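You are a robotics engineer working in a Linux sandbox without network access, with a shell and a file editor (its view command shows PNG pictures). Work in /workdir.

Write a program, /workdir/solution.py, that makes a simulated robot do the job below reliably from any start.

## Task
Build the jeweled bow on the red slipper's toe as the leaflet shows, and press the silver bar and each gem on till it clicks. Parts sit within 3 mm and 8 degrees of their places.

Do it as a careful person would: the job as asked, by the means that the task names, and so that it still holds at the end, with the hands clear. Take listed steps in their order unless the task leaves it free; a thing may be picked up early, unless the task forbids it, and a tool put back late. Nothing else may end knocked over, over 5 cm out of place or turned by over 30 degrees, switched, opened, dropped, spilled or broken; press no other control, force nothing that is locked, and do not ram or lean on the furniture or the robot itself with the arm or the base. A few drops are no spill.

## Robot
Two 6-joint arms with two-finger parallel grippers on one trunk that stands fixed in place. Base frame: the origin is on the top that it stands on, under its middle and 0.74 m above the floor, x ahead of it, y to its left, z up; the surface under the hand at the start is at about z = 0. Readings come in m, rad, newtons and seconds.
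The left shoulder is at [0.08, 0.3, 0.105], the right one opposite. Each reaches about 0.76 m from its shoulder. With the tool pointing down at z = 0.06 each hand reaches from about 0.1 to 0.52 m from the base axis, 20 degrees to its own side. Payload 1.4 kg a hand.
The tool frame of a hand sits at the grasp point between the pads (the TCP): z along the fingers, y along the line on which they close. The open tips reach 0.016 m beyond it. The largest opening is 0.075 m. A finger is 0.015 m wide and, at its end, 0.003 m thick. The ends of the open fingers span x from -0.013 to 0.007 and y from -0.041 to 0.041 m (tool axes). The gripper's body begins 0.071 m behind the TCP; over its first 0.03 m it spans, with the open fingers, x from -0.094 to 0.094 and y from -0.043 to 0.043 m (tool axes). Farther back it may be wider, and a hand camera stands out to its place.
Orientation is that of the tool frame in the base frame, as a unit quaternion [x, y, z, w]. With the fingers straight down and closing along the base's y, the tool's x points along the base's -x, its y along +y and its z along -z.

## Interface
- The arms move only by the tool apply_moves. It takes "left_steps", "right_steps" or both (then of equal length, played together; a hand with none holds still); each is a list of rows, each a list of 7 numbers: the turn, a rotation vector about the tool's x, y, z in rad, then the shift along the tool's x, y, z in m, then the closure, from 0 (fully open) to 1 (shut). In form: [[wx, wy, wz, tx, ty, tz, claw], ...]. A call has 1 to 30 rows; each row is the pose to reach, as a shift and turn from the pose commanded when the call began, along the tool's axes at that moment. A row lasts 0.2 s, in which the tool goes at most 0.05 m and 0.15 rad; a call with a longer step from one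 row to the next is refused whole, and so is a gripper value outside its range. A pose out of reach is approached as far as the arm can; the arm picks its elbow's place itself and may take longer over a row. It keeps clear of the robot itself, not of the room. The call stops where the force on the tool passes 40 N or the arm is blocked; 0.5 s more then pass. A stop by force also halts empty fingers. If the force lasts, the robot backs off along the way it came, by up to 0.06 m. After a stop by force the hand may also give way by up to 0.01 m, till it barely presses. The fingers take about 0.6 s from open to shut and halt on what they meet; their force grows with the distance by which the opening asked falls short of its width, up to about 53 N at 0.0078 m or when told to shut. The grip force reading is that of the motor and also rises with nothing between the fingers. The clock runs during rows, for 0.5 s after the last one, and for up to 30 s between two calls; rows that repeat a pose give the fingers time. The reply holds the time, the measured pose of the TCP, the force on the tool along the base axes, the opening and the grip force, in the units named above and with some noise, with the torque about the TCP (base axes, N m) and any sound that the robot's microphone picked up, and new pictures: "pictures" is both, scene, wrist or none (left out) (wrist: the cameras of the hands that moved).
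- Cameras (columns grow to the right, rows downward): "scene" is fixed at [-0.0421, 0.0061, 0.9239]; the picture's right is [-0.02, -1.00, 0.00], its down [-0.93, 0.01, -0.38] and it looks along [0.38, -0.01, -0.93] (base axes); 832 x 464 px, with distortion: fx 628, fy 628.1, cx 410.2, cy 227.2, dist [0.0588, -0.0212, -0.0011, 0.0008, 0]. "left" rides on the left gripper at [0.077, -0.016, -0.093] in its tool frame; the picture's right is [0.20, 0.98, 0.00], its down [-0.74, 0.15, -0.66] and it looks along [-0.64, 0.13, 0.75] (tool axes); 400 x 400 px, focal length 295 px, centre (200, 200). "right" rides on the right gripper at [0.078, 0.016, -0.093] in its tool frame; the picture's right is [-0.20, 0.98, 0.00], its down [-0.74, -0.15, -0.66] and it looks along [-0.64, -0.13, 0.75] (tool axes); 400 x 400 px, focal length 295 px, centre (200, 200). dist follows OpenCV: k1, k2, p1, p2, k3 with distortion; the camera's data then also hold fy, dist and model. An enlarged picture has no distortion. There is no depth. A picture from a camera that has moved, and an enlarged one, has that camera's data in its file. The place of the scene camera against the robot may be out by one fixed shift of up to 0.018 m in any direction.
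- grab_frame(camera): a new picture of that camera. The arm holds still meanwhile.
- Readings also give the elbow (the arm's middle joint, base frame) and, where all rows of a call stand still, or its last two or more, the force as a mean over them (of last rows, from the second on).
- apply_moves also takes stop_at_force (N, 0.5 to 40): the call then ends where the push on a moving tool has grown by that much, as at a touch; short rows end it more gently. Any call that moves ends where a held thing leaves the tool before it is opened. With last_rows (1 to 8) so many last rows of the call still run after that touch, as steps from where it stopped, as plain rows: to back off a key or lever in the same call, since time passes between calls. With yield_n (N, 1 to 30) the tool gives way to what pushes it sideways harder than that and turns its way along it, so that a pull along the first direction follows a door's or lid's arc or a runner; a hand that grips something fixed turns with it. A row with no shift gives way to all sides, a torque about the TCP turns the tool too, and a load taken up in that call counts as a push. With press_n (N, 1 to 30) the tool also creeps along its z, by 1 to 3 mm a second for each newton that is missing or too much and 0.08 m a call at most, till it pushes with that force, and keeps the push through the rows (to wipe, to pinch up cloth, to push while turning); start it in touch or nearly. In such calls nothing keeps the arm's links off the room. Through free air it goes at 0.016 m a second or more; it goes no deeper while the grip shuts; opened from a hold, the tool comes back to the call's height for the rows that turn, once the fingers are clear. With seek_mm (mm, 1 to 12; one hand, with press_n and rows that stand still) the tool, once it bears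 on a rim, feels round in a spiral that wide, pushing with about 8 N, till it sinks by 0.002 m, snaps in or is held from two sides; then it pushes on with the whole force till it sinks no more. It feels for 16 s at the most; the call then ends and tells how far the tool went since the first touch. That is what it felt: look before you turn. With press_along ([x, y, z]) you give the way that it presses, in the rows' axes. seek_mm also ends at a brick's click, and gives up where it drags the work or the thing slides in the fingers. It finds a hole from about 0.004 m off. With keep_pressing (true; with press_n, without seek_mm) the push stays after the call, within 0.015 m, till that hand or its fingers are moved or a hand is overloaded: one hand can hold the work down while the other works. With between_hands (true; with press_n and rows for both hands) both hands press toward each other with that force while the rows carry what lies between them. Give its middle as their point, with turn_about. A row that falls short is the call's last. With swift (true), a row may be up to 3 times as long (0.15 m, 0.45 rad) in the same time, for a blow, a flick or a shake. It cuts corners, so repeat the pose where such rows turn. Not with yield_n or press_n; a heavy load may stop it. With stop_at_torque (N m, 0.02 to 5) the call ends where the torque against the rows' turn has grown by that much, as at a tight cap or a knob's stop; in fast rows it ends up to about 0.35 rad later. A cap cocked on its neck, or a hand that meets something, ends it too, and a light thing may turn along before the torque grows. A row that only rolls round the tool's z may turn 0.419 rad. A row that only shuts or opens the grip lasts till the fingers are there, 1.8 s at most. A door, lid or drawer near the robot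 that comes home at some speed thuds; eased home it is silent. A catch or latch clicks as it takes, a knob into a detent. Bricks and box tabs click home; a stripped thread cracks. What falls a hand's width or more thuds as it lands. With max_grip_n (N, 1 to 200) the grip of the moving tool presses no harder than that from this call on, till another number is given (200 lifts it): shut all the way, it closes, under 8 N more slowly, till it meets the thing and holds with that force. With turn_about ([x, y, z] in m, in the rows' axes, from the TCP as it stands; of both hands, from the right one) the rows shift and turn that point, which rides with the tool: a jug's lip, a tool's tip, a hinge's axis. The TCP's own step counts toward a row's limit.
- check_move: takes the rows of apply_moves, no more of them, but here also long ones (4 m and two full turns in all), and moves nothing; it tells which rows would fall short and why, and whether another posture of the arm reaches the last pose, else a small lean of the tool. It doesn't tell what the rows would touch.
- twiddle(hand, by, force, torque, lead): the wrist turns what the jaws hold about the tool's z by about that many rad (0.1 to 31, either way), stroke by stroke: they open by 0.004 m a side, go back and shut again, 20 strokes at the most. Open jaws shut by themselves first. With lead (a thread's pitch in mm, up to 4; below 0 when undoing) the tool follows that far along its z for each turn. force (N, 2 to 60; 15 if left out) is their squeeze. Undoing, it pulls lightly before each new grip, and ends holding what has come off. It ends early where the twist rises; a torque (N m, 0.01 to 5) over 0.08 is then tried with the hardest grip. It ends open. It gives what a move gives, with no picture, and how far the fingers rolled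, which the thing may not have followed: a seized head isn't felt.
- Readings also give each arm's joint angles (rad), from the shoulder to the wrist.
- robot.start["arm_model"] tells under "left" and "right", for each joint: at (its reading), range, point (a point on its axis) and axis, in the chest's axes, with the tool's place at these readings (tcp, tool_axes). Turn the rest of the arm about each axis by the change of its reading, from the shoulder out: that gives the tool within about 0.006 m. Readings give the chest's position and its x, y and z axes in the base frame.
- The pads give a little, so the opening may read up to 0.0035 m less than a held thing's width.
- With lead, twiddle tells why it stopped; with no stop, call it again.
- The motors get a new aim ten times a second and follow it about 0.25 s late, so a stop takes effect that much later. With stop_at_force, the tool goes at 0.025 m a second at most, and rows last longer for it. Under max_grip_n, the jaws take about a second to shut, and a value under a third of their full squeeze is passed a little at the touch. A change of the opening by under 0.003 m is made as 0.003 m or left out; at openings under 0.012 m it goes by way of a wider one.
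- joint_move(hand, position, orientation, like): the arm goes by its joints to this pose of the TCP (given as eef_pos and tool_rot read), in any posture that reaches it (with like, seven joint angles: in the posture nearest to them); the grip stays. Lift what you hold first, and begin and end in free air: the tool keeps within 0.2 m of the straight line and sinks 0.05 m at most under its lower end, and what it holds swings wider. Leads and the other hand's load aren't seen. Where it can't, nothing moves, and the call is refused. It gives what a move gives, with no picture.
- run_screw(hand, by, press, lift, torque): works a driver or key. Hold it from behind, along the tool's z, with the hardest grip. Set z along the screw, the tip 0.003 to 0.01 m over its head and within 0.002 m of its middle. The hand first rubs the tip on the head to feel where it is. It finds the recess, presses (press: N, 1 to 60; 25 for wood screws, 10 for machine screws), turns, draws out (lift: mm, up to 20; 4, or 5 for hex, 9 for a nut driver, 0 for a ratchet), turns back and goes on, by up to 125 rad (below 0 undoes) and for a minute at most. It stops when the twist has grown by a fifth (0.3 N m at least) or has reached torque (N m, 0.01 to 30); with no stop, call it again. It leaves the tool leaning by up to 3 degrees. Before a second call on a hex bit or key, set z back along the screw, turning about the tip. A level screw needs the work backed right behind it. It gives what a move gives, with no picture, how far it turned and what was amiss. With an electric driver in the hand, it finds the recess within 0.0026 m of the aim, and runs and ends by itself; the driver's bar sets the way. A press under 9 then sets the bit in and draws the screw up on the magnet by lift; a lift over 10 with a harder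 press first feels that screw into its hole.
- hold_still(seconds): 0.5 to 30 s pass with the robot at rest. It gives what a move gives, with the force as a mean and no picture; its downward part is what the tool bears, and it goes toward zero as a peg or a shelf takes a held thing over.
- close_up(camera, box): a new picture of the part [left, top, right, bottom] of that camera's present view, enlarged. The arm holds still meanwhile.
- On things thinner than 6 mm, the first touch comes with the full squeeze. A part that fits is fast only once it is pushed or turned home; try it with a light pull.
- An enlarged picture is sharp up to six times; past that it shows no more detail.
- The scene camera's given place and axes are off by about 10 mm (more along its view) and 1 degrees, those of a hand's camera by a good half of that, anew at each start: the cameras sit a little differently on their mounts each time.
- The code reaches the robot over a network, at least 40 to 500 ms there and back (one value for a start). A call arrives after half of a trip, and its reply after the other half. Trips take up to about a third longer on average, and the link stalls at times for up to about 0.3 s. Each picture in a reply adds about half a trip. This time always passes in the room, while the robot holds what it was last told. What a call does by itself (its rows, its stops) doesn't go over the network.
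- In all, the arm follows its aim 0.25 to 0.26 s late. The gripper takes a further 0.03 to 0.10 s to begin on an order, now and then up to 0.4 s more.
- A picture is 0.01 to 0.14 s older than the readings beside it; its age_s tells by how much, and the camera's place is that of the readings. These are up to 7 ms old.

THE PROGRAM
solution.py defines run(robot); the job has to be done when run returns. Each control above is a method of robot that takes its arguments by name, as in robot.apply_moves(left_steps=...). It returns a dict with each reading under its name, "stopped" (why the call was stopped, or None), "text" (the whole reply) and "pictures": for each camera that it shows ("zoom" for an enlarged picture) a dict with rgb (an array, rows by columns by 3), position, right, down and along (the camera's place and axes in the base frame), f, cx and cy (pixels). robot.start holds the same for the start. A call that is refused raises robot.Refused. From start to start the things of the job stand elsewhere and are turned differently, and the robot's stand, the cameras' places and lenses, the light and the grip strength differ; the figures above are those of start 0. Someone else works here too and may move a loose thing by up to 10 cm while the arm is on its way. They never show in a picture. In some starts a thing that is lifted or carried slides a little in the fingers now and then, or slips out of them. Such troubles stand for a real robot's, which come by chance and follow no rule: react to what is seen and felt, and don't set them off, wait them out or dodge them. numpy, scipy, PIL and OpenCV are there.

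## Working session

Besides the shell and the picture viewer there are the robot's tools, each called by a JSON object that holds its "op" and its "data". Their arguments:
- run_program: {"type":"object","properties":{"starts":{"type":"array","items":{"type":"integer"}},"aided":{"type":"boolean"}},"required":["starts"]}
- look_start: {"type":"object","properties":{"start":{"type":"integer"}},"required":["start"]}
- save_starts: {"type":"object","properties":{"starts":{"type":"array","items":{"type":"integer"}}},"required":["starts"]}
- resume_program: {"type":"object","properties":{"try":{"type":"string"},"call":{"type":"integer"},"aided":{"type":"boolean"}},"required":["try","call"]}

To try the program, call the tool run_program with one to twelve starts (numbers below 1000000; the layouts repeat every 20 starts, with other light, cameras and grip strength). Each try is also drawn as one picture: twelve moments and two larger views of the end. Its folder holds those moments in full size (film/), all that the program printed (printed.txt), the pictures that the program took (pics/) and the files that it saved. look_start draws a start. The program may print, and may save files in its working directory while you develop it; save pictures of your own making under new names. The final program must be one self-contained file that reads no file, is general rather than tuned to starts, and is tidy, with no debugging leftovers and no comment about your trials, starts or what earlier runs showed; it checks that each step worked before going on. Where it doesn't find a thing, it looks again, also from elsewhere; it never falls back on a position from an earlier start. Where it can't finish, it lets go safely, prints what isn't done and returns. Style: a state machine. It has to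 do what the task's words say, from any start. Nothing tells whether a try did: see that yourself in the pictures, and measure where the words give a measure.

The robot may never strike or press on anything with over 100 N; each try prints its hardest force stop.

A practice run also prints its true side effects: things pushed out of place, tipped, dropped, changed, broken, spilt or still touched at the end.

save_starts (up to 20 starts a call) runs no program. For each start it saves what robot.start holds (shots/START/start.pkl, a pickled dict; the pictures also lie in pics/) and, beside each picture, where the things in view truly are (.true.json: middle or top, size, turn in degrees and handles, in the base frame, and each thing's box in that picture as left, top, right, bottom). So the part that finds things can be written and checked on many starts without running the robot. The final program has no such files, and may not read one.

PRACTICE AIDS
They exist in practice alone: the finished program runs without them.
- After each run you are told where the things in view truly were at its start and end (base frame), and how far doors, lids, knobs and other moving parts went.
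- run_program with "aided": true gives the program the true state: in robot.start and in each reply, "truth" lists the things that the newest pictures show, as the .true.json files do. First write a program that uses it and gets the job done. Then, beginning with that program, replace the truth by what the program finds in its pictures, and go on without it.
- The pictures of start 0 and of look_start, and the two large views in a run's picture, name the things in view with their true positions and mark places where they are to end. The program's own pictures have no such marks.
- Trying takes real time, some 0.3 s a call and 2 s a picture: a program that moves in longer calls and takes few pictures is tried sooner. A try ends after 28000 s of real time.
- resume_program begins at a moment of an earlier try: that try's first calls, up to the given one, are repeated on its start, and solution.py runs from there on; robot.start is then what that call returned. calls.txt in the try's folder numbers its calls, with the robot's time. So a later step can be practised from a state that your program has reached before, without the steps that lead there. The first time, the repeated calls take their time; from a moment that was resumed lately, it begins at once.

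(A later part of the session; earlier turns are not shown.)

```bash
cd /workdir && wc -l src/*.py dev/*.py
```

```text
    92 src/a_base.py
    83 src/b_kin.py
   178 src/c_shapes.py
   239 src/d_track.py
    83 src/e_find.py
    90 src/f_world.py
   327 src/g_arm.py
   158 src/h_see.py
   214 src/i_plan.py
    17 dev/bar1.py
    44 dev/cal.py
    14 dev/colors.py
    29 dev/cv.py
    19 dev/exp1.py
    39 dev/exp2.py
    23 dev/exp3.py
    42 dev/exp4.py
    32 dev/exp_common.py
    24 dev/fing.py
    12 dev/fing2.py
    35 dev/fing3.py
    25 dev/gem1.py
    73 dev/geo.py
     8 dev/geo2.py
    48 dev/geo3.py
    37 dev/hook.py
    36 dev/lib.py
    19 dev/r1.py
     6 dev/r2.py
    20 dev/t2.py
    23 dev/t3.py
    43 dev/t4.py
    13 dev/t5.py
    15 dev/t6.py
    11 dev/t7.py
    12 dev/world0.py
  2183 total
```

```bash
cd /workdir && cat src/a_base.py src/b_kin.py src/c_shapes.py
```

```text
import numpy as np
import cv2
from scipy.spatial import ConvexHull
from scipy.spatial.transform import Rotation

MM = 1e-3
DEG = np.pi / 180
UP = np.array([0.0, 0.0, 1.0])


# ---------------------------------------------------------------- rigid motions

def unit(v):
    v = np.asarray(v, float)
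    return v / np.maximum(np.linalg.norm(v, axis=-1, keepdims=True), 1e-12)


def wrap(a, period=2 * np.pi):
    return (a + period / 2) % period - period / 2


def rot(v):
    return Rotation.from_rotvec(np.array(v, float)).as_matrix()


def rotvec(R):
    return Rotation.from_matrix(R).as_rotvec()


def frame(R=None, p=(0, 0, 0)):
    T = np.eye(4)
    if R is not None:
        T[:3, :3] = R
    T[:3, 3] = p
    return T


def flat(x, y, z=0.0, yaw=0.0):
    return frame(rot([0, 0, yaw]), (x, y, z))


def inv(T):
    return frame(T[:3, :3].T, -T[:3, :3].T @ T[:3, 3])


def carry(T, X):
    return np.asarray(X) @ T[:3, :3].T + T[:3, 3]


def shifted(T, d):
    return frame(T[:3, :3], T[:3, 3] + d)


def step(x):
    """The motion with rotation vector x[:3] and shift x[3:]."""
    return frame(rot(x[:3]), x[3:])


def unstep(T):
    return np.r_[rotvec(T[:3, :3]), T[:3, 3]]


def adjoint(T):
    """Takes a small step in the axes of T into the axes in which T is given."""
    A = np.kron(np.eye(2), T[:3, :3])
    A[3:, :3] = np.cross(T[:3, 3], T[:3, :3].T).T
    return A


def between(A, B, s):
    R = A[:3, :3] @ rot(s * rotvec(A[:3, :3].T @ B[:3, :3]))
    return frame(R, A[:3, 3] + s * (B[:3, 3] - A[:3, 3]))


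def apart(A, B):
    """Distance and angle between two poses."""
    x = unstep(inv(A) @ B)
    return np.linalg.norm(x[3:]), np.linalg.norm(x[:3])


def grid(*axes):
    """Every combination of the values on these axes, one in a row."""
    return np.stack(np.meshgrid(*axes, indexing="ij"), -1).reshape(-1, len(axes))


def yaw_of(T):
    return np.arctan2(T[1, 0], T[0, 0])


def tilt_of(T):
    return np.arccos(np.clip(T[2, 2], -1, 1))


# ---------------------------------------------------------------- kinematics

JOINTS = [0, 1, 3, 4, 5, 6]


class Chain:
    """One arm: base swivel, three pitch joints, wrist swing and wrist roll."""

    def __init__(self, start, side):
        model = start["arm_model"][side]
        chest = frame(np.array(start["chest axes"], float).T, start["chest position"])
        self.at = np.array(model["at"])[JOINTS]
        self.range = np.array(model["range"])[JOINTS]
        self.point = carry(chest, np.array(model["point"])[JOINTS])
        self.axis = unit(np.array(model["axis"])[JOINTS] @ chest[:3, :3].T)
        self.home = chest @ frame(rot(rotvec(np.array(model["tool_axes"]).T)), model["tcp"])
        p, a = self.point, self.axis
        self.base = p[0]
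        along = np.linalg.lstsq(np.c_[a[4], -a[5]], p[5] - p[4], rcond=None)[0]
        wrist = p[4] + along[0] * a[4]
        self.wrist = carry(inv(self.home), wrist)
        out = unit((wrist - self.base) * [1, 1, 0])
        plane = [np.array([(x - self.base) @ out, x[2]]) for x in (p[1], p[2], p[3], wrist)]
        self.shoulder = plane[0]
        self.links = np.linalg.norm(np.diff(plane, axis=0), axis=1)
        self.zero = self._angles(self.home[None])[0]
        probe = np.array([self.forward(self.at + d) for d in 0.01 * np.eye(6)])
        self.sign = np.sign(np.diag(self._angles(probe) - self.zero))

    def frames(self, q):
        """How each link has moved from the model's posture."""
        T, out = np.eye(4), []
        for R, p in zip(rot(self.axis * (q - self.at)[:, None]), self.point):
            T = T @ frame(R, p - R @ p)
            out.append(T)
        return out

    def forward(self, q):
        return self.frames(q)[-1] @ self.home

    def axes(self, q):
        moved = self.frames(q)
        return (np.array([T[:3, :3] @ a for T, a in zip(moved, self.axis)]),
                np.array([carry(T, p) for T, p in zip(moved, self.point)]))

    def jacobian(self, q, at):
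        """Turn (rows 0 to 2) and shift of the point `at` for each joint, in base axes."""
        a, p = self.axes(q)
        return np.vstack([a.T, np.cross(a, at - p).T])

    def _angles(self, T):
        x, z = T[:, :3, 0], T[:, :3, 2]
        wrist = T[:, :3, :3] @ self.wrist + T[:, :3, 3]
        out = unit((wrist - self.base) * [1, 1, 0])
        side = np.cross(UP, out)
        swing = np.sum(z * side, 1)
        link = unit(z - swing[:, None] * side)
        ahead = np.cross(side, link)
        roll = np.arctan2(np.sum(np.cross(ahead, x) * z, 1), np.sum(ahead * x, 1))
        upper, fore, last = self.links
        r = np.sum((wrist - last * link - self.base) * out, 1) - self.shoulder[0]
        h = wrist[:, 2] - last * link[:, 2] - self.shoulder[1]
        with np.errstate(invalid="ignore"):
            bend = np.arccos((r * r + h * h - upper ** 2 - fore ** 2) / (2 * upper * fore))
        first = np.arctan2(r, h) - np.arctan2(fore * np.sin(bend), upper + fore * np.cos(bend))
        third = np.arctan2(np.sum(link * out, 1), link[:, 2]) % (2 * np.pi)
        return np.c_[np.arctan2(out[:, 1], out[:, 0]), first, bend, third - first - bend,
                     np.arcsin(np.clip(swing, -1, 1)), roll]

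    def inverse(self, T):
        """Joint angles (elbow up) for one pose or a stack of poses; nan out of reach."""
        T = np.asarray(T)
        q = self.at + self.sign * (self._angles(T.reshape(-1, 4, 4)) - self.zero)
        return q.reshape(T.shape[:-2] + (6,))

    def margin(self, T):
        """How far the nearest joint is from its stop at these poses; negative out of reach."""
        q = self.inverse(T)
        room = np.minimum(q - self.range[:, 0], self.range[:, 1] - q)
        room[..., 2] -= 0.3
        return np.nan_to_num(room.min(-1), nan=-1.0)


# ---------------------------------------------------------------- shapes

# Shares of red, green and blue in each surface, with the board's grey as white.
TINTS = {
    "board": (0.333, 0.333, 0.333), "pad": (0.354, 0.333, 0.313), "wood": (0.44, 0.33, 0.23),
    "silver": (0.34, 0.328, 0.332), "paper": (0.35, 0.33, 0.32), "finger": (0.34, 0.33, 0.33),
    "red": (0.69, 0.16, 0.15), "gold": (0.556, 0.403, 0.041), "blue": (0.09, 0.29, 0.62),
    "green": (0.06, 0.68, 0.26), "other": (0.333, 0.333, 0.333),
}
PAINT = {name: i for i, name in enumerate(TINTS)}
TINT = np.array(list(TINTS.values()))


class Shape:
    """Convex pieces, each given as (corners in mm, paint) or (corners, paint, False) if its
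    outline is too rough to be measured."""

    def __init__(self, pieces):
        planes, ends, faces, owner, self.first, self.corners = [], [], [], [], [], []
        for k, piece in enumerate(pieces):
            X = np.asarray(piece[0], float) * MM
            hull = ConvexHull(X)
            keep = np.unique(np.round(hull.equations * [1, 1, 1, 1e3], 3), axis=0, return_index=True)[1]
            self.first.append(len(planes))
            self.corners.append(X[hull.vertices])
            planes.extend(hull.equations[keep])
            for i, others in enumerate(hull.neighbors if len(piece) == 2 else []):
                for c, j in enumerate(others):
                    n, m = hull.equations[i, :3], hull.equations[j, :3]
                    if j > i and n @ m < 0.9999:
                        a, b = X[np.delete(hull.simplices[i], c)]
                        cuts = np.linspace(a, b, int(np.linalg.norm(b - a) / 0.012) + 2)
                        for pair in zip(cuts, cuts[1:]):
                            ends.append(pair)
                            faces.append((n, m))
                            owner.append(k)
        self.planes = np.array(planes)
        self.paint = np.array([PAINT[piece[1]] for piece in pieces])
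        self.ends = np.array(ends).reshape(-1, 2, 3)
        self.faces = np.array(faces).reshape(-1, 2, 3)
        self.owner = np.array(owner, int)
        self.points = np.vstack(self.corners)
        self.low, self.high = self.points.min(0), self.points.max(0)
        self.middle = (self.low + self.high) / 2

    def cast(self, eye, rays):
        """Where each ray first meets the shape (in ray lengths) and the paint there."""
        gap = self.planes[:, :3] @ eye + self.planes[:, 3]
        rate = rays @ self.planes[:, :3].T
        t = -gap / np.where(np.abs(rate) < 1e-12, 1e-12, rate)
        enter = np.maximum.reduceat(np.where(rate <= -1e-12, t, 0.0), self.first, axis=1)
        leave = np.minimum.reduceat(np.where(rate > -1e-12, t, np.inf), self.first, axis=1)
        enter[enter >= leave] = np.inf
        return enter.min(1), self.paint[enter.argmin(1)]

    def distance(self, X):
        """A lower bound on how far each point is from the shape; negative inside."""
        out = np.maximum(self.low - X, X - self.high).max(1)
        near = out < 0.04
        gaps = X[near] @ self.planes[:, :3].T + self.planes[:, 3]
        out[near] = np.maximum(out[near], np.maximum.reduceat(gaps, self.first, axis=1).min(1))
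        return out


def prism(outline, low, high):
    return [(x, y, z) for x, y in outline for z in (low, high)]


def block(x0, x1, y0, y1, z0, z1):
    return prism([(x0, y0), (x1, y0), (x1, y1), (x0, y1)], z0, z1)


def ring(x, y, radius, z, sides=20):
    a = np.arange(sides) * 2 * np.pi / sides
    return [(x + radius * c, y + radius * s, z) for c, s in zip(np.cos(a), np.sin(a))]


def mirrored(points):
    return [(p[0], -p[1], *p[2:]) for p in points]


def rounded(outline, radii):
    """A convex outline with its corners rounded."""
    P, out = np.array(outline, float), []
    for before, p, after, r in zip(np.roll(P, 1, 0), P, np.roll(P, -1, 0), radii):
        u, v = unit(before - p), unit(after - p)
        centre = p + unit(u + v) * r / np.sqrt((1 - u @ v) / 2)
        a, b = (p + w * ((centre - p) @ w) - centre for w in (u, v))
        out += [centre + r * unit(a + s * (b - a)) for s in np.linspace(0, 1, 5)] if r else [p]
    return out


def bow_shape(waist, length, width, thickness, paint):
    wing = prism(rounded([(waist, 17), (width, length), (-width, length), (-waist, 17)], [0, 4, 4, 0]),
                 0, thickness)
    return Shape([(block(-waist, waist, -17, 17, 0, thickness), paint), (wing, paint), (mirrored(wing), paint)])


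def ribbon_shape():
    halves = [prism(o, 0, 5) for o in ([(-4, 0), (-4, 17), (-44, 40), (-41, 27), (-12, 2)],
                                       [(-4, 0), (-4, 5), (-41, 27), (-52, 20), (-12, 0)])]
    pieces = [block(-4, 12, -17, 17, 0, 5)] + halves + [mirrored(h) for h in halves]
    return Shape([(p, "blue") for p in pieces])


def bar_shape():
    base = prism(rounded([(10, 45.7), (-10, 45.7), (-10, -45.7), (10, -45.7)], [4] * 4), 0, 5.3)
    pieces = [base, block(-9.6, 9.6, -9.6, 9.6, 5.3, 8)]
    for y, r in ((19.4, 8.6), (37.2, 8.1)):
        pieces += [ring(0, s * y, r, 5.3) + ring(0, s * y, r, 8) for s in (1, -1)]
    return Shape([(p, "silver") for p in pieces])


def round_gem_shape(r, paint):
    levels = [(r - 1.3, 0), (r, 1.3), (r, 8.5), (0.82 * r, 10.9), (0.5 * r, 12.5)]
    return Shape([(sum((ring(0, 0, a, z, 12) for a, z in levels), []), paint)])


def square_gem_shape():
    levels = [(6.7, 0), (8, 1.3), (8, 8.5), (6.6, 10.9), (4, 12.5)]
    return Shape([(sum((block(-a, a, -a, a, z, z) for a, z in levels), []), "red")])


def board_shape():
    blocks = [block(-61.8, -32.2, 44.8, 54.4, 12, 27.9), block(45.5, 84.8, 33.7, 43.4, 12, 27.9)]
    pieces = [(block(-119.75, 119.75, -279.75, 279.75, 11.2, 11.6), "board"),
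              (block(-119.75, 119.75, -279.75, 279.75, 0, 11.2), "wood", False),
              (block(-104.7, 4.7, -254.7, -95.3, 14.7, 14.9), "pad"),
              (block(-104.5, 4.5, -254.5, -95.5, 11.6, 14.7), "board", False)]
    return Shape(pieces + [(b, "wood") for b in blocks + [mirrored(b) for b in blocks]])


def slipper_shape():
    """In the frame of the plate's top, midway between the pins."""
    def vamp(x, half, top):
        return [(x, s * half * a, z) for s in (1, -1)
                for a, z in ((1, -50), (1, (top - 50) / 2), (0.8, top - 0.2 * (top + 50)), (0.35, top))]

    def walls(x, half, top):
        return block(x, x, -half, half, -50, top)

    toe = vamp(-51, 6, -35) + vamp(-43, 19, -26) + vamp(-26, 30, -16) + vamp(-6, 38, -8) + vamp(18, 41, -4)
    waist = vamp(18, 41, -4) + walls(45, 37, -6) + walls(100, 32, -3)
    heel = walls(100, 32, -3) + walls(140, 27, 11) + walls(163, 19, 15) + walls(176, 7, 16)
    pins = [ring(0, y, 2.5, 0) + ring(0, y, 2.5, 20.5) + ring(0, y, 1.2, 22) for y in (11, -11)]
    return Shape([(toe, "red", False), (waist, "other", False), (heel, "other", False),
                  (block(-10.8, 10.8, -18, 18, -14, -0.3), "silver")] + [(p, "silver") for p in pins])


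def leaflet_shape():
    """In the frame of the middle of its lower edge; it leans back along x."""
    side = [(0, 2), (3, 0), (186.5, 262.5), (183.5, 264.5)]
    return Shape([([(x, y, z) for x, z in side for y in (-210, 210)], "paper")])


def finger_shape(side):
    """In the tool's axes, with its pad at y = 0 and its back toward `side`."""
    cuts = [block(a, b, side * inner, side * outer, z, z) for z, a, b, inner, outer in (
        (16, -5.6, 5.4, 0, 2.8), (2.3, -17.7, 5.5, 0, 5.2), (-11.2, -29.4, 5.5, 0.76, 7.6),
        (-45, -59.7, 7.2, 2.8, 20), (-53, -94, 9, 2.8, 25), (-64, -94, 9, 2.8, 25))]
    pieces = [(a + b, "finger") for a, b in zip(cuts, cuts[1:])]
    return Shape(pieces[:3] + [piece + (False,) for piece in pieces[3:]])


def hand_parts(width):
    return [(FINGERS[0], flat(0, width / 2)), (FINGERS[1], flat(0, -width / 2)), (PALM, np.eye(4))]


FINGERS = finger_shape(1), finger_shape(-1)
PALM = Shape([(block(-96, 12, -45, 45, -101, -54), "finger", False)])
HOLDERS = Shape([(block(*sides, 12, 20), "wood") for sides in (
    (-80, -30, 95, 155), (45, 85, 150, 230), (60, 90, -225, -155), (-85, -15, 210, 230))])
LEAFLET = leaflet_shape()
TABLE = Shape([(block(-300, 900, -900, 1200, -30, 0), "wood", False)])
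BOARD = board_shape()
SLIPPER = slipper_shape()
```

```bash
cd /workdir && cat src/d_track.py src/e_find.py
```

```text
# ---------------------------------------------------------------- measuring outlines

class View:
    """A picture; `pose` is where the robot says that its camera is."""

    def __init__(self, picture):
        self.rgb = np.asarray(picture["rgb"], np.float32)
        self.f = float(picture["f"])
        self.centre = np.array([picture["cx"], picture["cy"]], float) - 0.5
        self.size = np.array(self.rgb.shape[1::-1])
        axes = np.array([picture["right"], picture["down"], picture["along"]], float).T
        self.pose = frame(rot(rotvec(axes)), picture["position"])
        self.level = float(np.median(self.rgb))
        self.set_white(np.ones(3))

    def set_white(self, white):
        self.white, self.cache = white, {}

    def features(self, blur):
        """Shares of red, green and blue and the logarithm of the brightness."""
        if blur not in self.cache:
            c = cv2.GaussianBlur(self.rgb, (0, 0), blur) / self.white.astype(np.float32) + 5
            total = c.sum(2, keepdims=True)
            self.cache[blur] = np.dstack([c / total, np.log(total)])
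        return self.cache[blur]

    def project(self, X):
        return self.centre + self.f * X[..., :2] / np.maximum(X[..., 2:], 1e-6)

    def rays(self, uv):
        uv = np.asarray(uv, float)
        return np.concatenate([(uv - self.centre) / self.f, np.ones(uv.shape[:-1] + (1,))], -1)

    def holds(self, uv, border=0):
        return np.all((uv >= border) & (uv <= self.size - 1 - border), -1)


def sample(image, uv):
    uv = uv.astype(np.float32)
    return cv2.remap(image, uv[..., 0], uv[..., 1], cv2.INTER_LINEAR, borderMode=cv2.BORDER_REPLICATE)


def cast(scene, rays):
    """First hits of camera rays on a list of (shape, pose in the camera's frame)."""
    depth, paint = np.full(len(rays), np.inf), np.full(len(rays), PAINT["other"])
    for shape, T in scene:
        t, p = shape.cast(inv(T)[:3, 3], rays @ T[:3, :3])
        nearer = t < depth
        depth[nearer], paint[nearer] = t[nearer], p[nearer]
    return depth, paint


def contrast_table():
    """For each pair of paints: how the features should step, how they are weighed, and
    whether the step may go either way."""
    n = len(TINT)
    change, weight, either = np.zeros((n, n, 4)), np.zeros((n, n, 4)), np.zeros((n, n), bool)
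    change[..., :3] = TINT[:, None] - TINT[None]
    weight[np.linalg.norm(change, axis=2) > 0.08, :3] = 1

    def by_brightness(a, b, amount, tint=0.0):
        for i, j, s in ((PAINT[a], PAINT[b], 1), (PAINT[b], PAINT[a], -1)):
            change[i, j, 3], weight[i, j] = s * amount, (tint, tint, tint, 0.2)

    for name in ("board", "pad", "wood", "paper", "other", "silver"):
        by_brightness("finger", name, -0.8)
    by_brightness("pad", "board", 0.18, tint=1.0)
    by_brightness("silver", "board", 0.2)
    by_brightness("silver", "pad", 0.2)
    for name in ("board", "pad"):
        either[PAINT["silver"], PAINT[name]] = either[PAINT[name], PAINT["silver"]] = True
    for name in TINTS:
        if name != "finger":
            weight[PAINT["other"], PAINT[name]] = weight[PAINT[name], PAINT["other"]] = 0
    return change, weight, either


CHANGE, WEIGHT, EITHER = contrast_table()


class Outline:
    """Points on the visible outline of `parts`, (shape, pose in the frame T) each."""

    def __init__(self, view, T, parts, others, count=250, gap=3.0):
        scene = [(s, T @ P) for s, P in parts] + list(others)
        ends, out, paint, part = [], [], [], []
        for k, (shape, P) in enumerate(parts):
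            C = T @ P
            facing = np.einsum("efk,ek->ef", shape.faces, inv(C)[:3, 3] - shape.ends[:, 0]) > 0
            rim = facing[:, 0] != facing[:, 1]
            ends.append(carry(C, shape.ends[rim]))
            out.append(shape.faces[rim].sum(1) @ C[:3, :3].T)
            paint.append(shape.paint[shape.owner[rim]])
            part.append(np.full(rim.sum(), k))
        ends, out, paint, part = map(np.concatenate, (ends, out, paint, part))
        uv = view.project(ends)
        length = np.linalg.norm(uv[:, 1] - uv[:, 0], axis=1)
        seen = (ends[..., 2].min(1) > 0.02) & view.holds(uv.mean(1), -length[:, None] / 2)
        run = np.r_[0, np.cumsum(length * seen)]
        spacing = max(2.0, run[-1] / (3 * count))
        at = np.arange(spacing / 2, run[-1], spacing)
        e = np.searchsorted(run, at, side="right") - 1
        X = ends[e, 0] + ((at - run[e]) / length[e])[:, None] * (ends[e, 1] - ends[e, 0])
        along = unit(uv[e, 1] - uv[e, 0])
        n = np.c_[along[:, 1], -along[:, 0]]
        plane = np.cross(ends[e, 0], ends[e, 1])
        n *= np.sign(np.sum(plane[:, :2] * n, 1) * np.sum(plane * out[e], 1))[:, None]
        u, inner = view.project(X), paint[e]
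        keep = view.holds(u, 4)
        X, u, n, inner, part = X[keep], u[keep], n[keep], inner[keep], part[e][keep]
        depth, found = cast(scene, view.rays(np.vstack([u + d * n for d in (-gap, -0.1, 0.1, gap)])))
        depth, found = depth.reshape(4, -1), found.reshape(4, -1)
        outer = found[3]
        keep = ((found[0] == inner) & (depth[1] > X[:, 2] - 0.004) & (depth[2] > X[:, 2] - 0.0005)
                & (found[2] != inner) & (TINT_GAP[found[2], outer] < 0.08) & WEIGHT[inner, outer].any(1))
        keep = np.flatnonzero(keep)
        keep = keep[np.linspace(0, len(keep) - 1, min(len(keep), count)).astype(int)]
        self.view, self.T = view, T
        self.X, self.u, self.n = carry(inv(T), X[keep]), u[keep], n[keep]
        self.inner, self.outer, self.part = inner[keep], outer[keep], part[keep]
        self.weight = WEIGHT[self.inner, self.outer]
        self.change = CHANGE[self.inner, self.outer] * self.weight

    def jacobian(self, T):
        """The points in the picture, and how they move with a small step of the frame T."""
        C = carry(T, self.X)
        D = np.zeros((len(C), 2, 3))
        D[:, 0, 0] = D[:, 1, 1] = 1
        D[:, :, 2] = -C[:, :2] / C[:, 2:]
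        D = (D * (self.view.f / C[:, 2])[:, None, None]) @ T[:3, :3]
        return self.view.project(C), np.concatenate([np.cross(self.X[:, None], D), D], 2)

    def likeness(self, jump):
        """How well steps in the features (points by trials by 4) match: about 1 if they do."""
        size = np.linalg.norm(self.change, axis=1)[:, None]
        jump = jump * self.weight[:, None] / size[..., None]
        share = np.einsum("ptk,pk->pt", jump, self.change / size)
        astray = np.sqrt(np.maximum(np.sum(jump * jump, 2) - share ** 2, 0))
        either = EITHER[self.inner, self.outer][:, None]
        return np.where(either, np.abs(share), share) - 1.2 * astray

    def snap(self, reach):
        """Finds each point's edge in the picture, within `reach` px along its normal."""
        view, w = self.view, 6
        s = np.arange(-2 * int(reach + 1) - w - 6, 2 * int(reach + 1) + w + 7) / 2
        uv = self.u[:, None] + s[:, None] * self.n[:, None]
        total = np.cumsum(sample(view.features(0.6), uv), 1)
        jump = (total[:, w:-w - 1] - total[:, :-2 * w - 1] - total[:, 2 * w + 1:] + total[:, w + 1:-w]) / w
        where = s[w + 1:-w]
        like = self.likeness(jump) * view.holds(uv[:, w + 1:-w], 2)
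        peak = np.zeros_like(like, bool)
        peak[:, 5:-5] = (like[:, 5:-5] >= like[:, 4:-6]) & (like[:, 5:-5] >= like[:, 6:-4])
        merit = np.minimum(like, 1.0) * peak / (1 + (where / reach) ** 2)
        best, rows = merit.argmax(1), np.arange(len(merit))
        self.found = merit[rows, best] > 0.18
        a, b = TINT[self.inner], TINT[self.outer]
        swap = (np.linalg.norm(a - 1 / 3, axis=1) < np.linalg.norm(b - 1 / 3, axis=1))[:, None]
        plain = unit(np.where(swap, a, b))
        channel = (a - b) - plain * np.sum((a - b) * plain, 1, keepdims=True)
        channel = np.where(self.weight[:, 3:] > 0, np.sign(jump[rows, best, 3:]), channel)
        level = np.einsum("psk,pk->ps", sample(view.rgb, uv) / view.white, channel)
        near = np.clip(best, 5, len(where) - 6)[:, None] + w + 1 + np.arange(-4, 5)
        slope = np.maximum(level[rows[:, None], near - 1] - level[rows[:, None], near + 1], 1e-6) ** 2
        self.edge = self.u + self.n * (np.sum(slope * s[near], 1) / slope.sum(1))[:, None]


TINT_GAP = np.linalg.norm(TINT[:, None] - TINT[None], axis=2)


class Fit:
    """A measured pose: the share of the outline that was found, its length in px, and the
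    information that it gives on a step of the pose."""

    def __init__(self, T, share=0.0, points=0, information=np.zeros((6, 6)), outlines=()):
        self.T, self.share, self.points = T, share, points
        self.information, self.outlines = information, outlines


def spread(turn, shift):
    """The prior of a pose: columns are its independent errors, from sizes in degrees and mm."""
    return np.diag(np.r_[np.broadcast_to(turn, 3) * DEG, np.broadcast_to(shift, 3) * MM])


def search(view, T, prior, parts, others):
    """The error within the prior at which the outline matches best, by shrinking random trials."""
    rng = np.random.default_rng(0)
    z, scatter = np.zeros(prior.shape[1]), np.eye(prior.shape[1]) * 1.2
    for _ in range(7):
        P = T @ step(prior @ z)
        line = Outline(view, P, parts, others, count=140)
        if len(line.X) < 8:
            break
        J = line.jacobian(P)[1] @ prior
        size = np.sqrt(np.mean(np.sum(np.einsum("pk,pkz->pz", line.n, J @ scatter) ** 2, 1)))
        if size < 1.5:
            break
        trials = rng.standard_normal((900, len(z))) @ scatter.T
        trials[0] = 0
        uv = line.u[:, None] + np.einsum("pkz,tz->ptk", J, trials)
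        blur = 1.0 if size < 6 else 2.0 if size < 14 else 3.5
        image, across = view.features(blur), line.n[:, None] * (1 + 1.4 * blur)
        like = line.likeness(sample(image, uv - across) - sample(image, uv + across))
        score = np.mean(np.clip(like, 0, 0.8) * view.holds(uv), 0) - 0.002 * np.sum((z + trials) ** 2, 1)
        best = trials[np.argsort(-score)[:25]]
        z = z + best[0]
        around = best - best[0]
        scatter = np.linalg.cholesky(0.5 * around.T @ around / len(best) + 0.03 * scatter @ scatter.T)
    return z


def measure(views, T, prior, parts, others=(), wide=True):
    """Fits the pose T (in the camera's frame) that carries `parts` to pictures from one place."""
    z = search(views[0], T, prior, parts, others) if wide else np.zeros(prior.shape[1])
    P, lines = T @ step(prior @ z), []
    rounds = [(views[:1], 7), (views[:1], 4)] + [(views, 5)] * (len(views) > 1) + [(views, 3)]
    for some, reach in rounds:
        lines = [line for line in (Outline(v, P, parts, others) for v in some) if len(line.X)]
        if not lines:
            return Fit(T)
        for line in lines:
            line.snap(reach)
        for loose in (0.5 * reach, 0.3 * reach, 0.9, 0.9):
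            information, pull = np.zeros((6, 6)), np.zeros(6)
            for line in lines:
                u, J = line.jacobian(P)
                J, miss = np.einsum("pk,pkx->px", line.n, J), np.sum(line.n * (line.edge - u), 1)
                noise = np.hypot(0.4, 0.06 * MM * line.view.f / carry(P, line.X)[:, 2])
                weight = line.found / (1 + (miss / (2 * noise * loose)) ** 2) ** 2 / noise ** 2
                weight *= min(1.0, 50 / max(line.found.sum(), 1))
                information += J.T @ (J * weight[:, None])
                pull += J.T @ (weight * miss)
                line.miss = miss
                line.good = line.found & (np.abs(miss) < 3 * noise)
            z = z + np.linalg.solve(prior.T @ information @ prior + np.eye(len(z)), prior.T @ pull - z)
            P = T @ step(prior @ z)
    good = np.concatenate([line.good for line in lines])
    return Fit(P, good.mean(), good.sum(), information, lines)


# ---------------------------------------------------------------- finding things anywhere

def resemblance(view, paint, blur):
    """For each pixel, how much it looks like the paint: 0 to 1."""
    shares = view.features(blur)[..., :3]
    warmth = shares[..., 0] - shares[..., 2]
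    if paint == "wood":
        return np.clip((warmth - 0.05) / 0.08, 0, 1) * (warmth < 0.38)
    if paint in ("board", "paper"):
        bright = view.features(blur)[..., 3] > np.log(1.0 if paint == "board" else 1.6) + np.log(view.level)
        return np.clip(2 - np.linalg.norm(shares - TINT[PAINT[paint]], axis=2) / 0.05, 0, 1) * bright
    return np.clip(2 - np.linalg.norm(shares - TINT[PAINT[paint]], axis=2) / 0.12, 0, 1)


def best_place(view, T, marks, places):
    """The place (x, y, yaw, in the frame T of the camera's) at which the marks, points for each
    paint, fall best on their colours; and that score, 0 to 1."""
    score = np.zeros(len(places))
    c, s = np.cos(places[:, 2:]), np.sin(places[:, 2:])
    for paint, X in marks:
        image = np.pad(resemblance(view, paint, 2.0), 1)
        there = np.stack([places[:, :1] + c * X[:, 0] - s * X[:, 1],
                          places[:, 1:2] + s * X[:, 0] + c * X[:, 1], 0 * c + X[:, 2]], -1)
        uv = np.clip(view.project(carry(T, there)) + 1.5, 0, view.size + 1).astype(int)
        score += image[uv[..., 1], uv[..., 0]].mean(1) / len(marks)
    x, y, yaw = places[score.argmax()]
    return flat(x, y, 0, yaw), score.max()


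def top_points(scene, paint, count, reach=(0.14, 0.3)):
    """Points of that paint on the things of the scene, as seen from high above."""
    above = frame(np.diag([1.0, -1, -1]), (0, 0, 5))
    xy = grid(*(np.arange(-r, r, 0.006) for r in reach))
    rays = np.c_[xy / 5, np.ones(len(xy))]
    depth, found = cast([(shape, above @ T) for shape, T in scene], rays)
    X = carry(above, (rays * np.minimum(depth, 9)[:, None])[found == PAINT[paint]])
    return X[np.random.default_rng(0).permutation(len(X))[:count]]


def balance(view, T, scene):
    """Takes the board's grey as white, if enough of it is in view."""
    uv = grid(*(np.linspace(4, n - 5, 36) for n in view.size))
    paint = cast([(shape, T @ P) for shape, P in scene], view.rays(uv))[1]
    colours = sample(view.rgb, uv[None])[0]
    for name in ("board", "pad"):
        seen = colours[(paint == PAINT[name]) & (colours.max(1) < 253) & (colours.sum(1) > 120)]
        if len(seen) >= 30:
            white = np.median(seen / seen.sum(1, keepdims=True), 0) / TINT[PAINT[name]]
            if np.abs(white / view.white - 1).max() < 0.25:
                view.set_white(white)
            return


def find_board(view, kit):
    """The board's pose in the frame of the scene camera; `kit` is what should lie on it."""
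    pixels = view.rgb.reshape(-1, 3)
    pixels = pixels[pixels.max(1) < 253]
    white = pixels[np.argsort(pixels.min(1))[-len(pixels) // 20:]].mean(0)
    view.set_white(3 * white / white.sum() * [0.96, 1, 1.04])
    scene = kit + [(TABLE, np.eye(4))]
    marks = [(paint, top_points(scene, paint, 30)) for paint in ("red", "gold", "blue", "board", "wood")]
    places = grid(np.arange(0.15, 0.6, 0.015), np.arange(-0.5, 0.5, 0.015), np.arange(-180, 180, 6) * DEG)
    T = inv(view.pose) @ best_place(view, inv(view.pose), marks, places)[0]
    fit = Fit(T)
    for prior in (spread((1, 1, 2.5), (10, 10, 10)), spread(1, 4)):
        balance(view, fit.T, scene)
        fit = measure([view], fit.T, prior, scene)
    return fit


def find_leaflet(view, T, others):
    """The leaflet's pose in the board's frame, which is at T in the camera's."""
    face = grid([0.004, 0.015, 0.05], np.linspace(-0.2, 0.2, 11))
    marks = [("paper", np.c_[face[:, 0] * 0.7, face[:, 1], face[:, 0] + 0.002]),
             ("wood", np.vstack([grid([-0.005, -0.012], np.linspace(-0.2, 0.2, 9), [0]),
                                 grid([-0.005, 0.02], [-0.23, -0.22, 0.22, 0.23], [0])]))]
    places = grid(np.arange(0.13, 0.22, 0.004), np.arange(-0.3, 0.3, 0.008), np.arange(-12, 13, 1.5) * DEG)
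    place = best_place(view, T, marks, places)[0]
    others = [(shape, T @ P) for shape, P in others]
    fit = measure([view], T @ place, spread((0, 0, 1), (3, 8, 0)), [(LEAFLET, np.eye(4))], others)
    fit.T = inv(T) @ fit.T
    return fit
```

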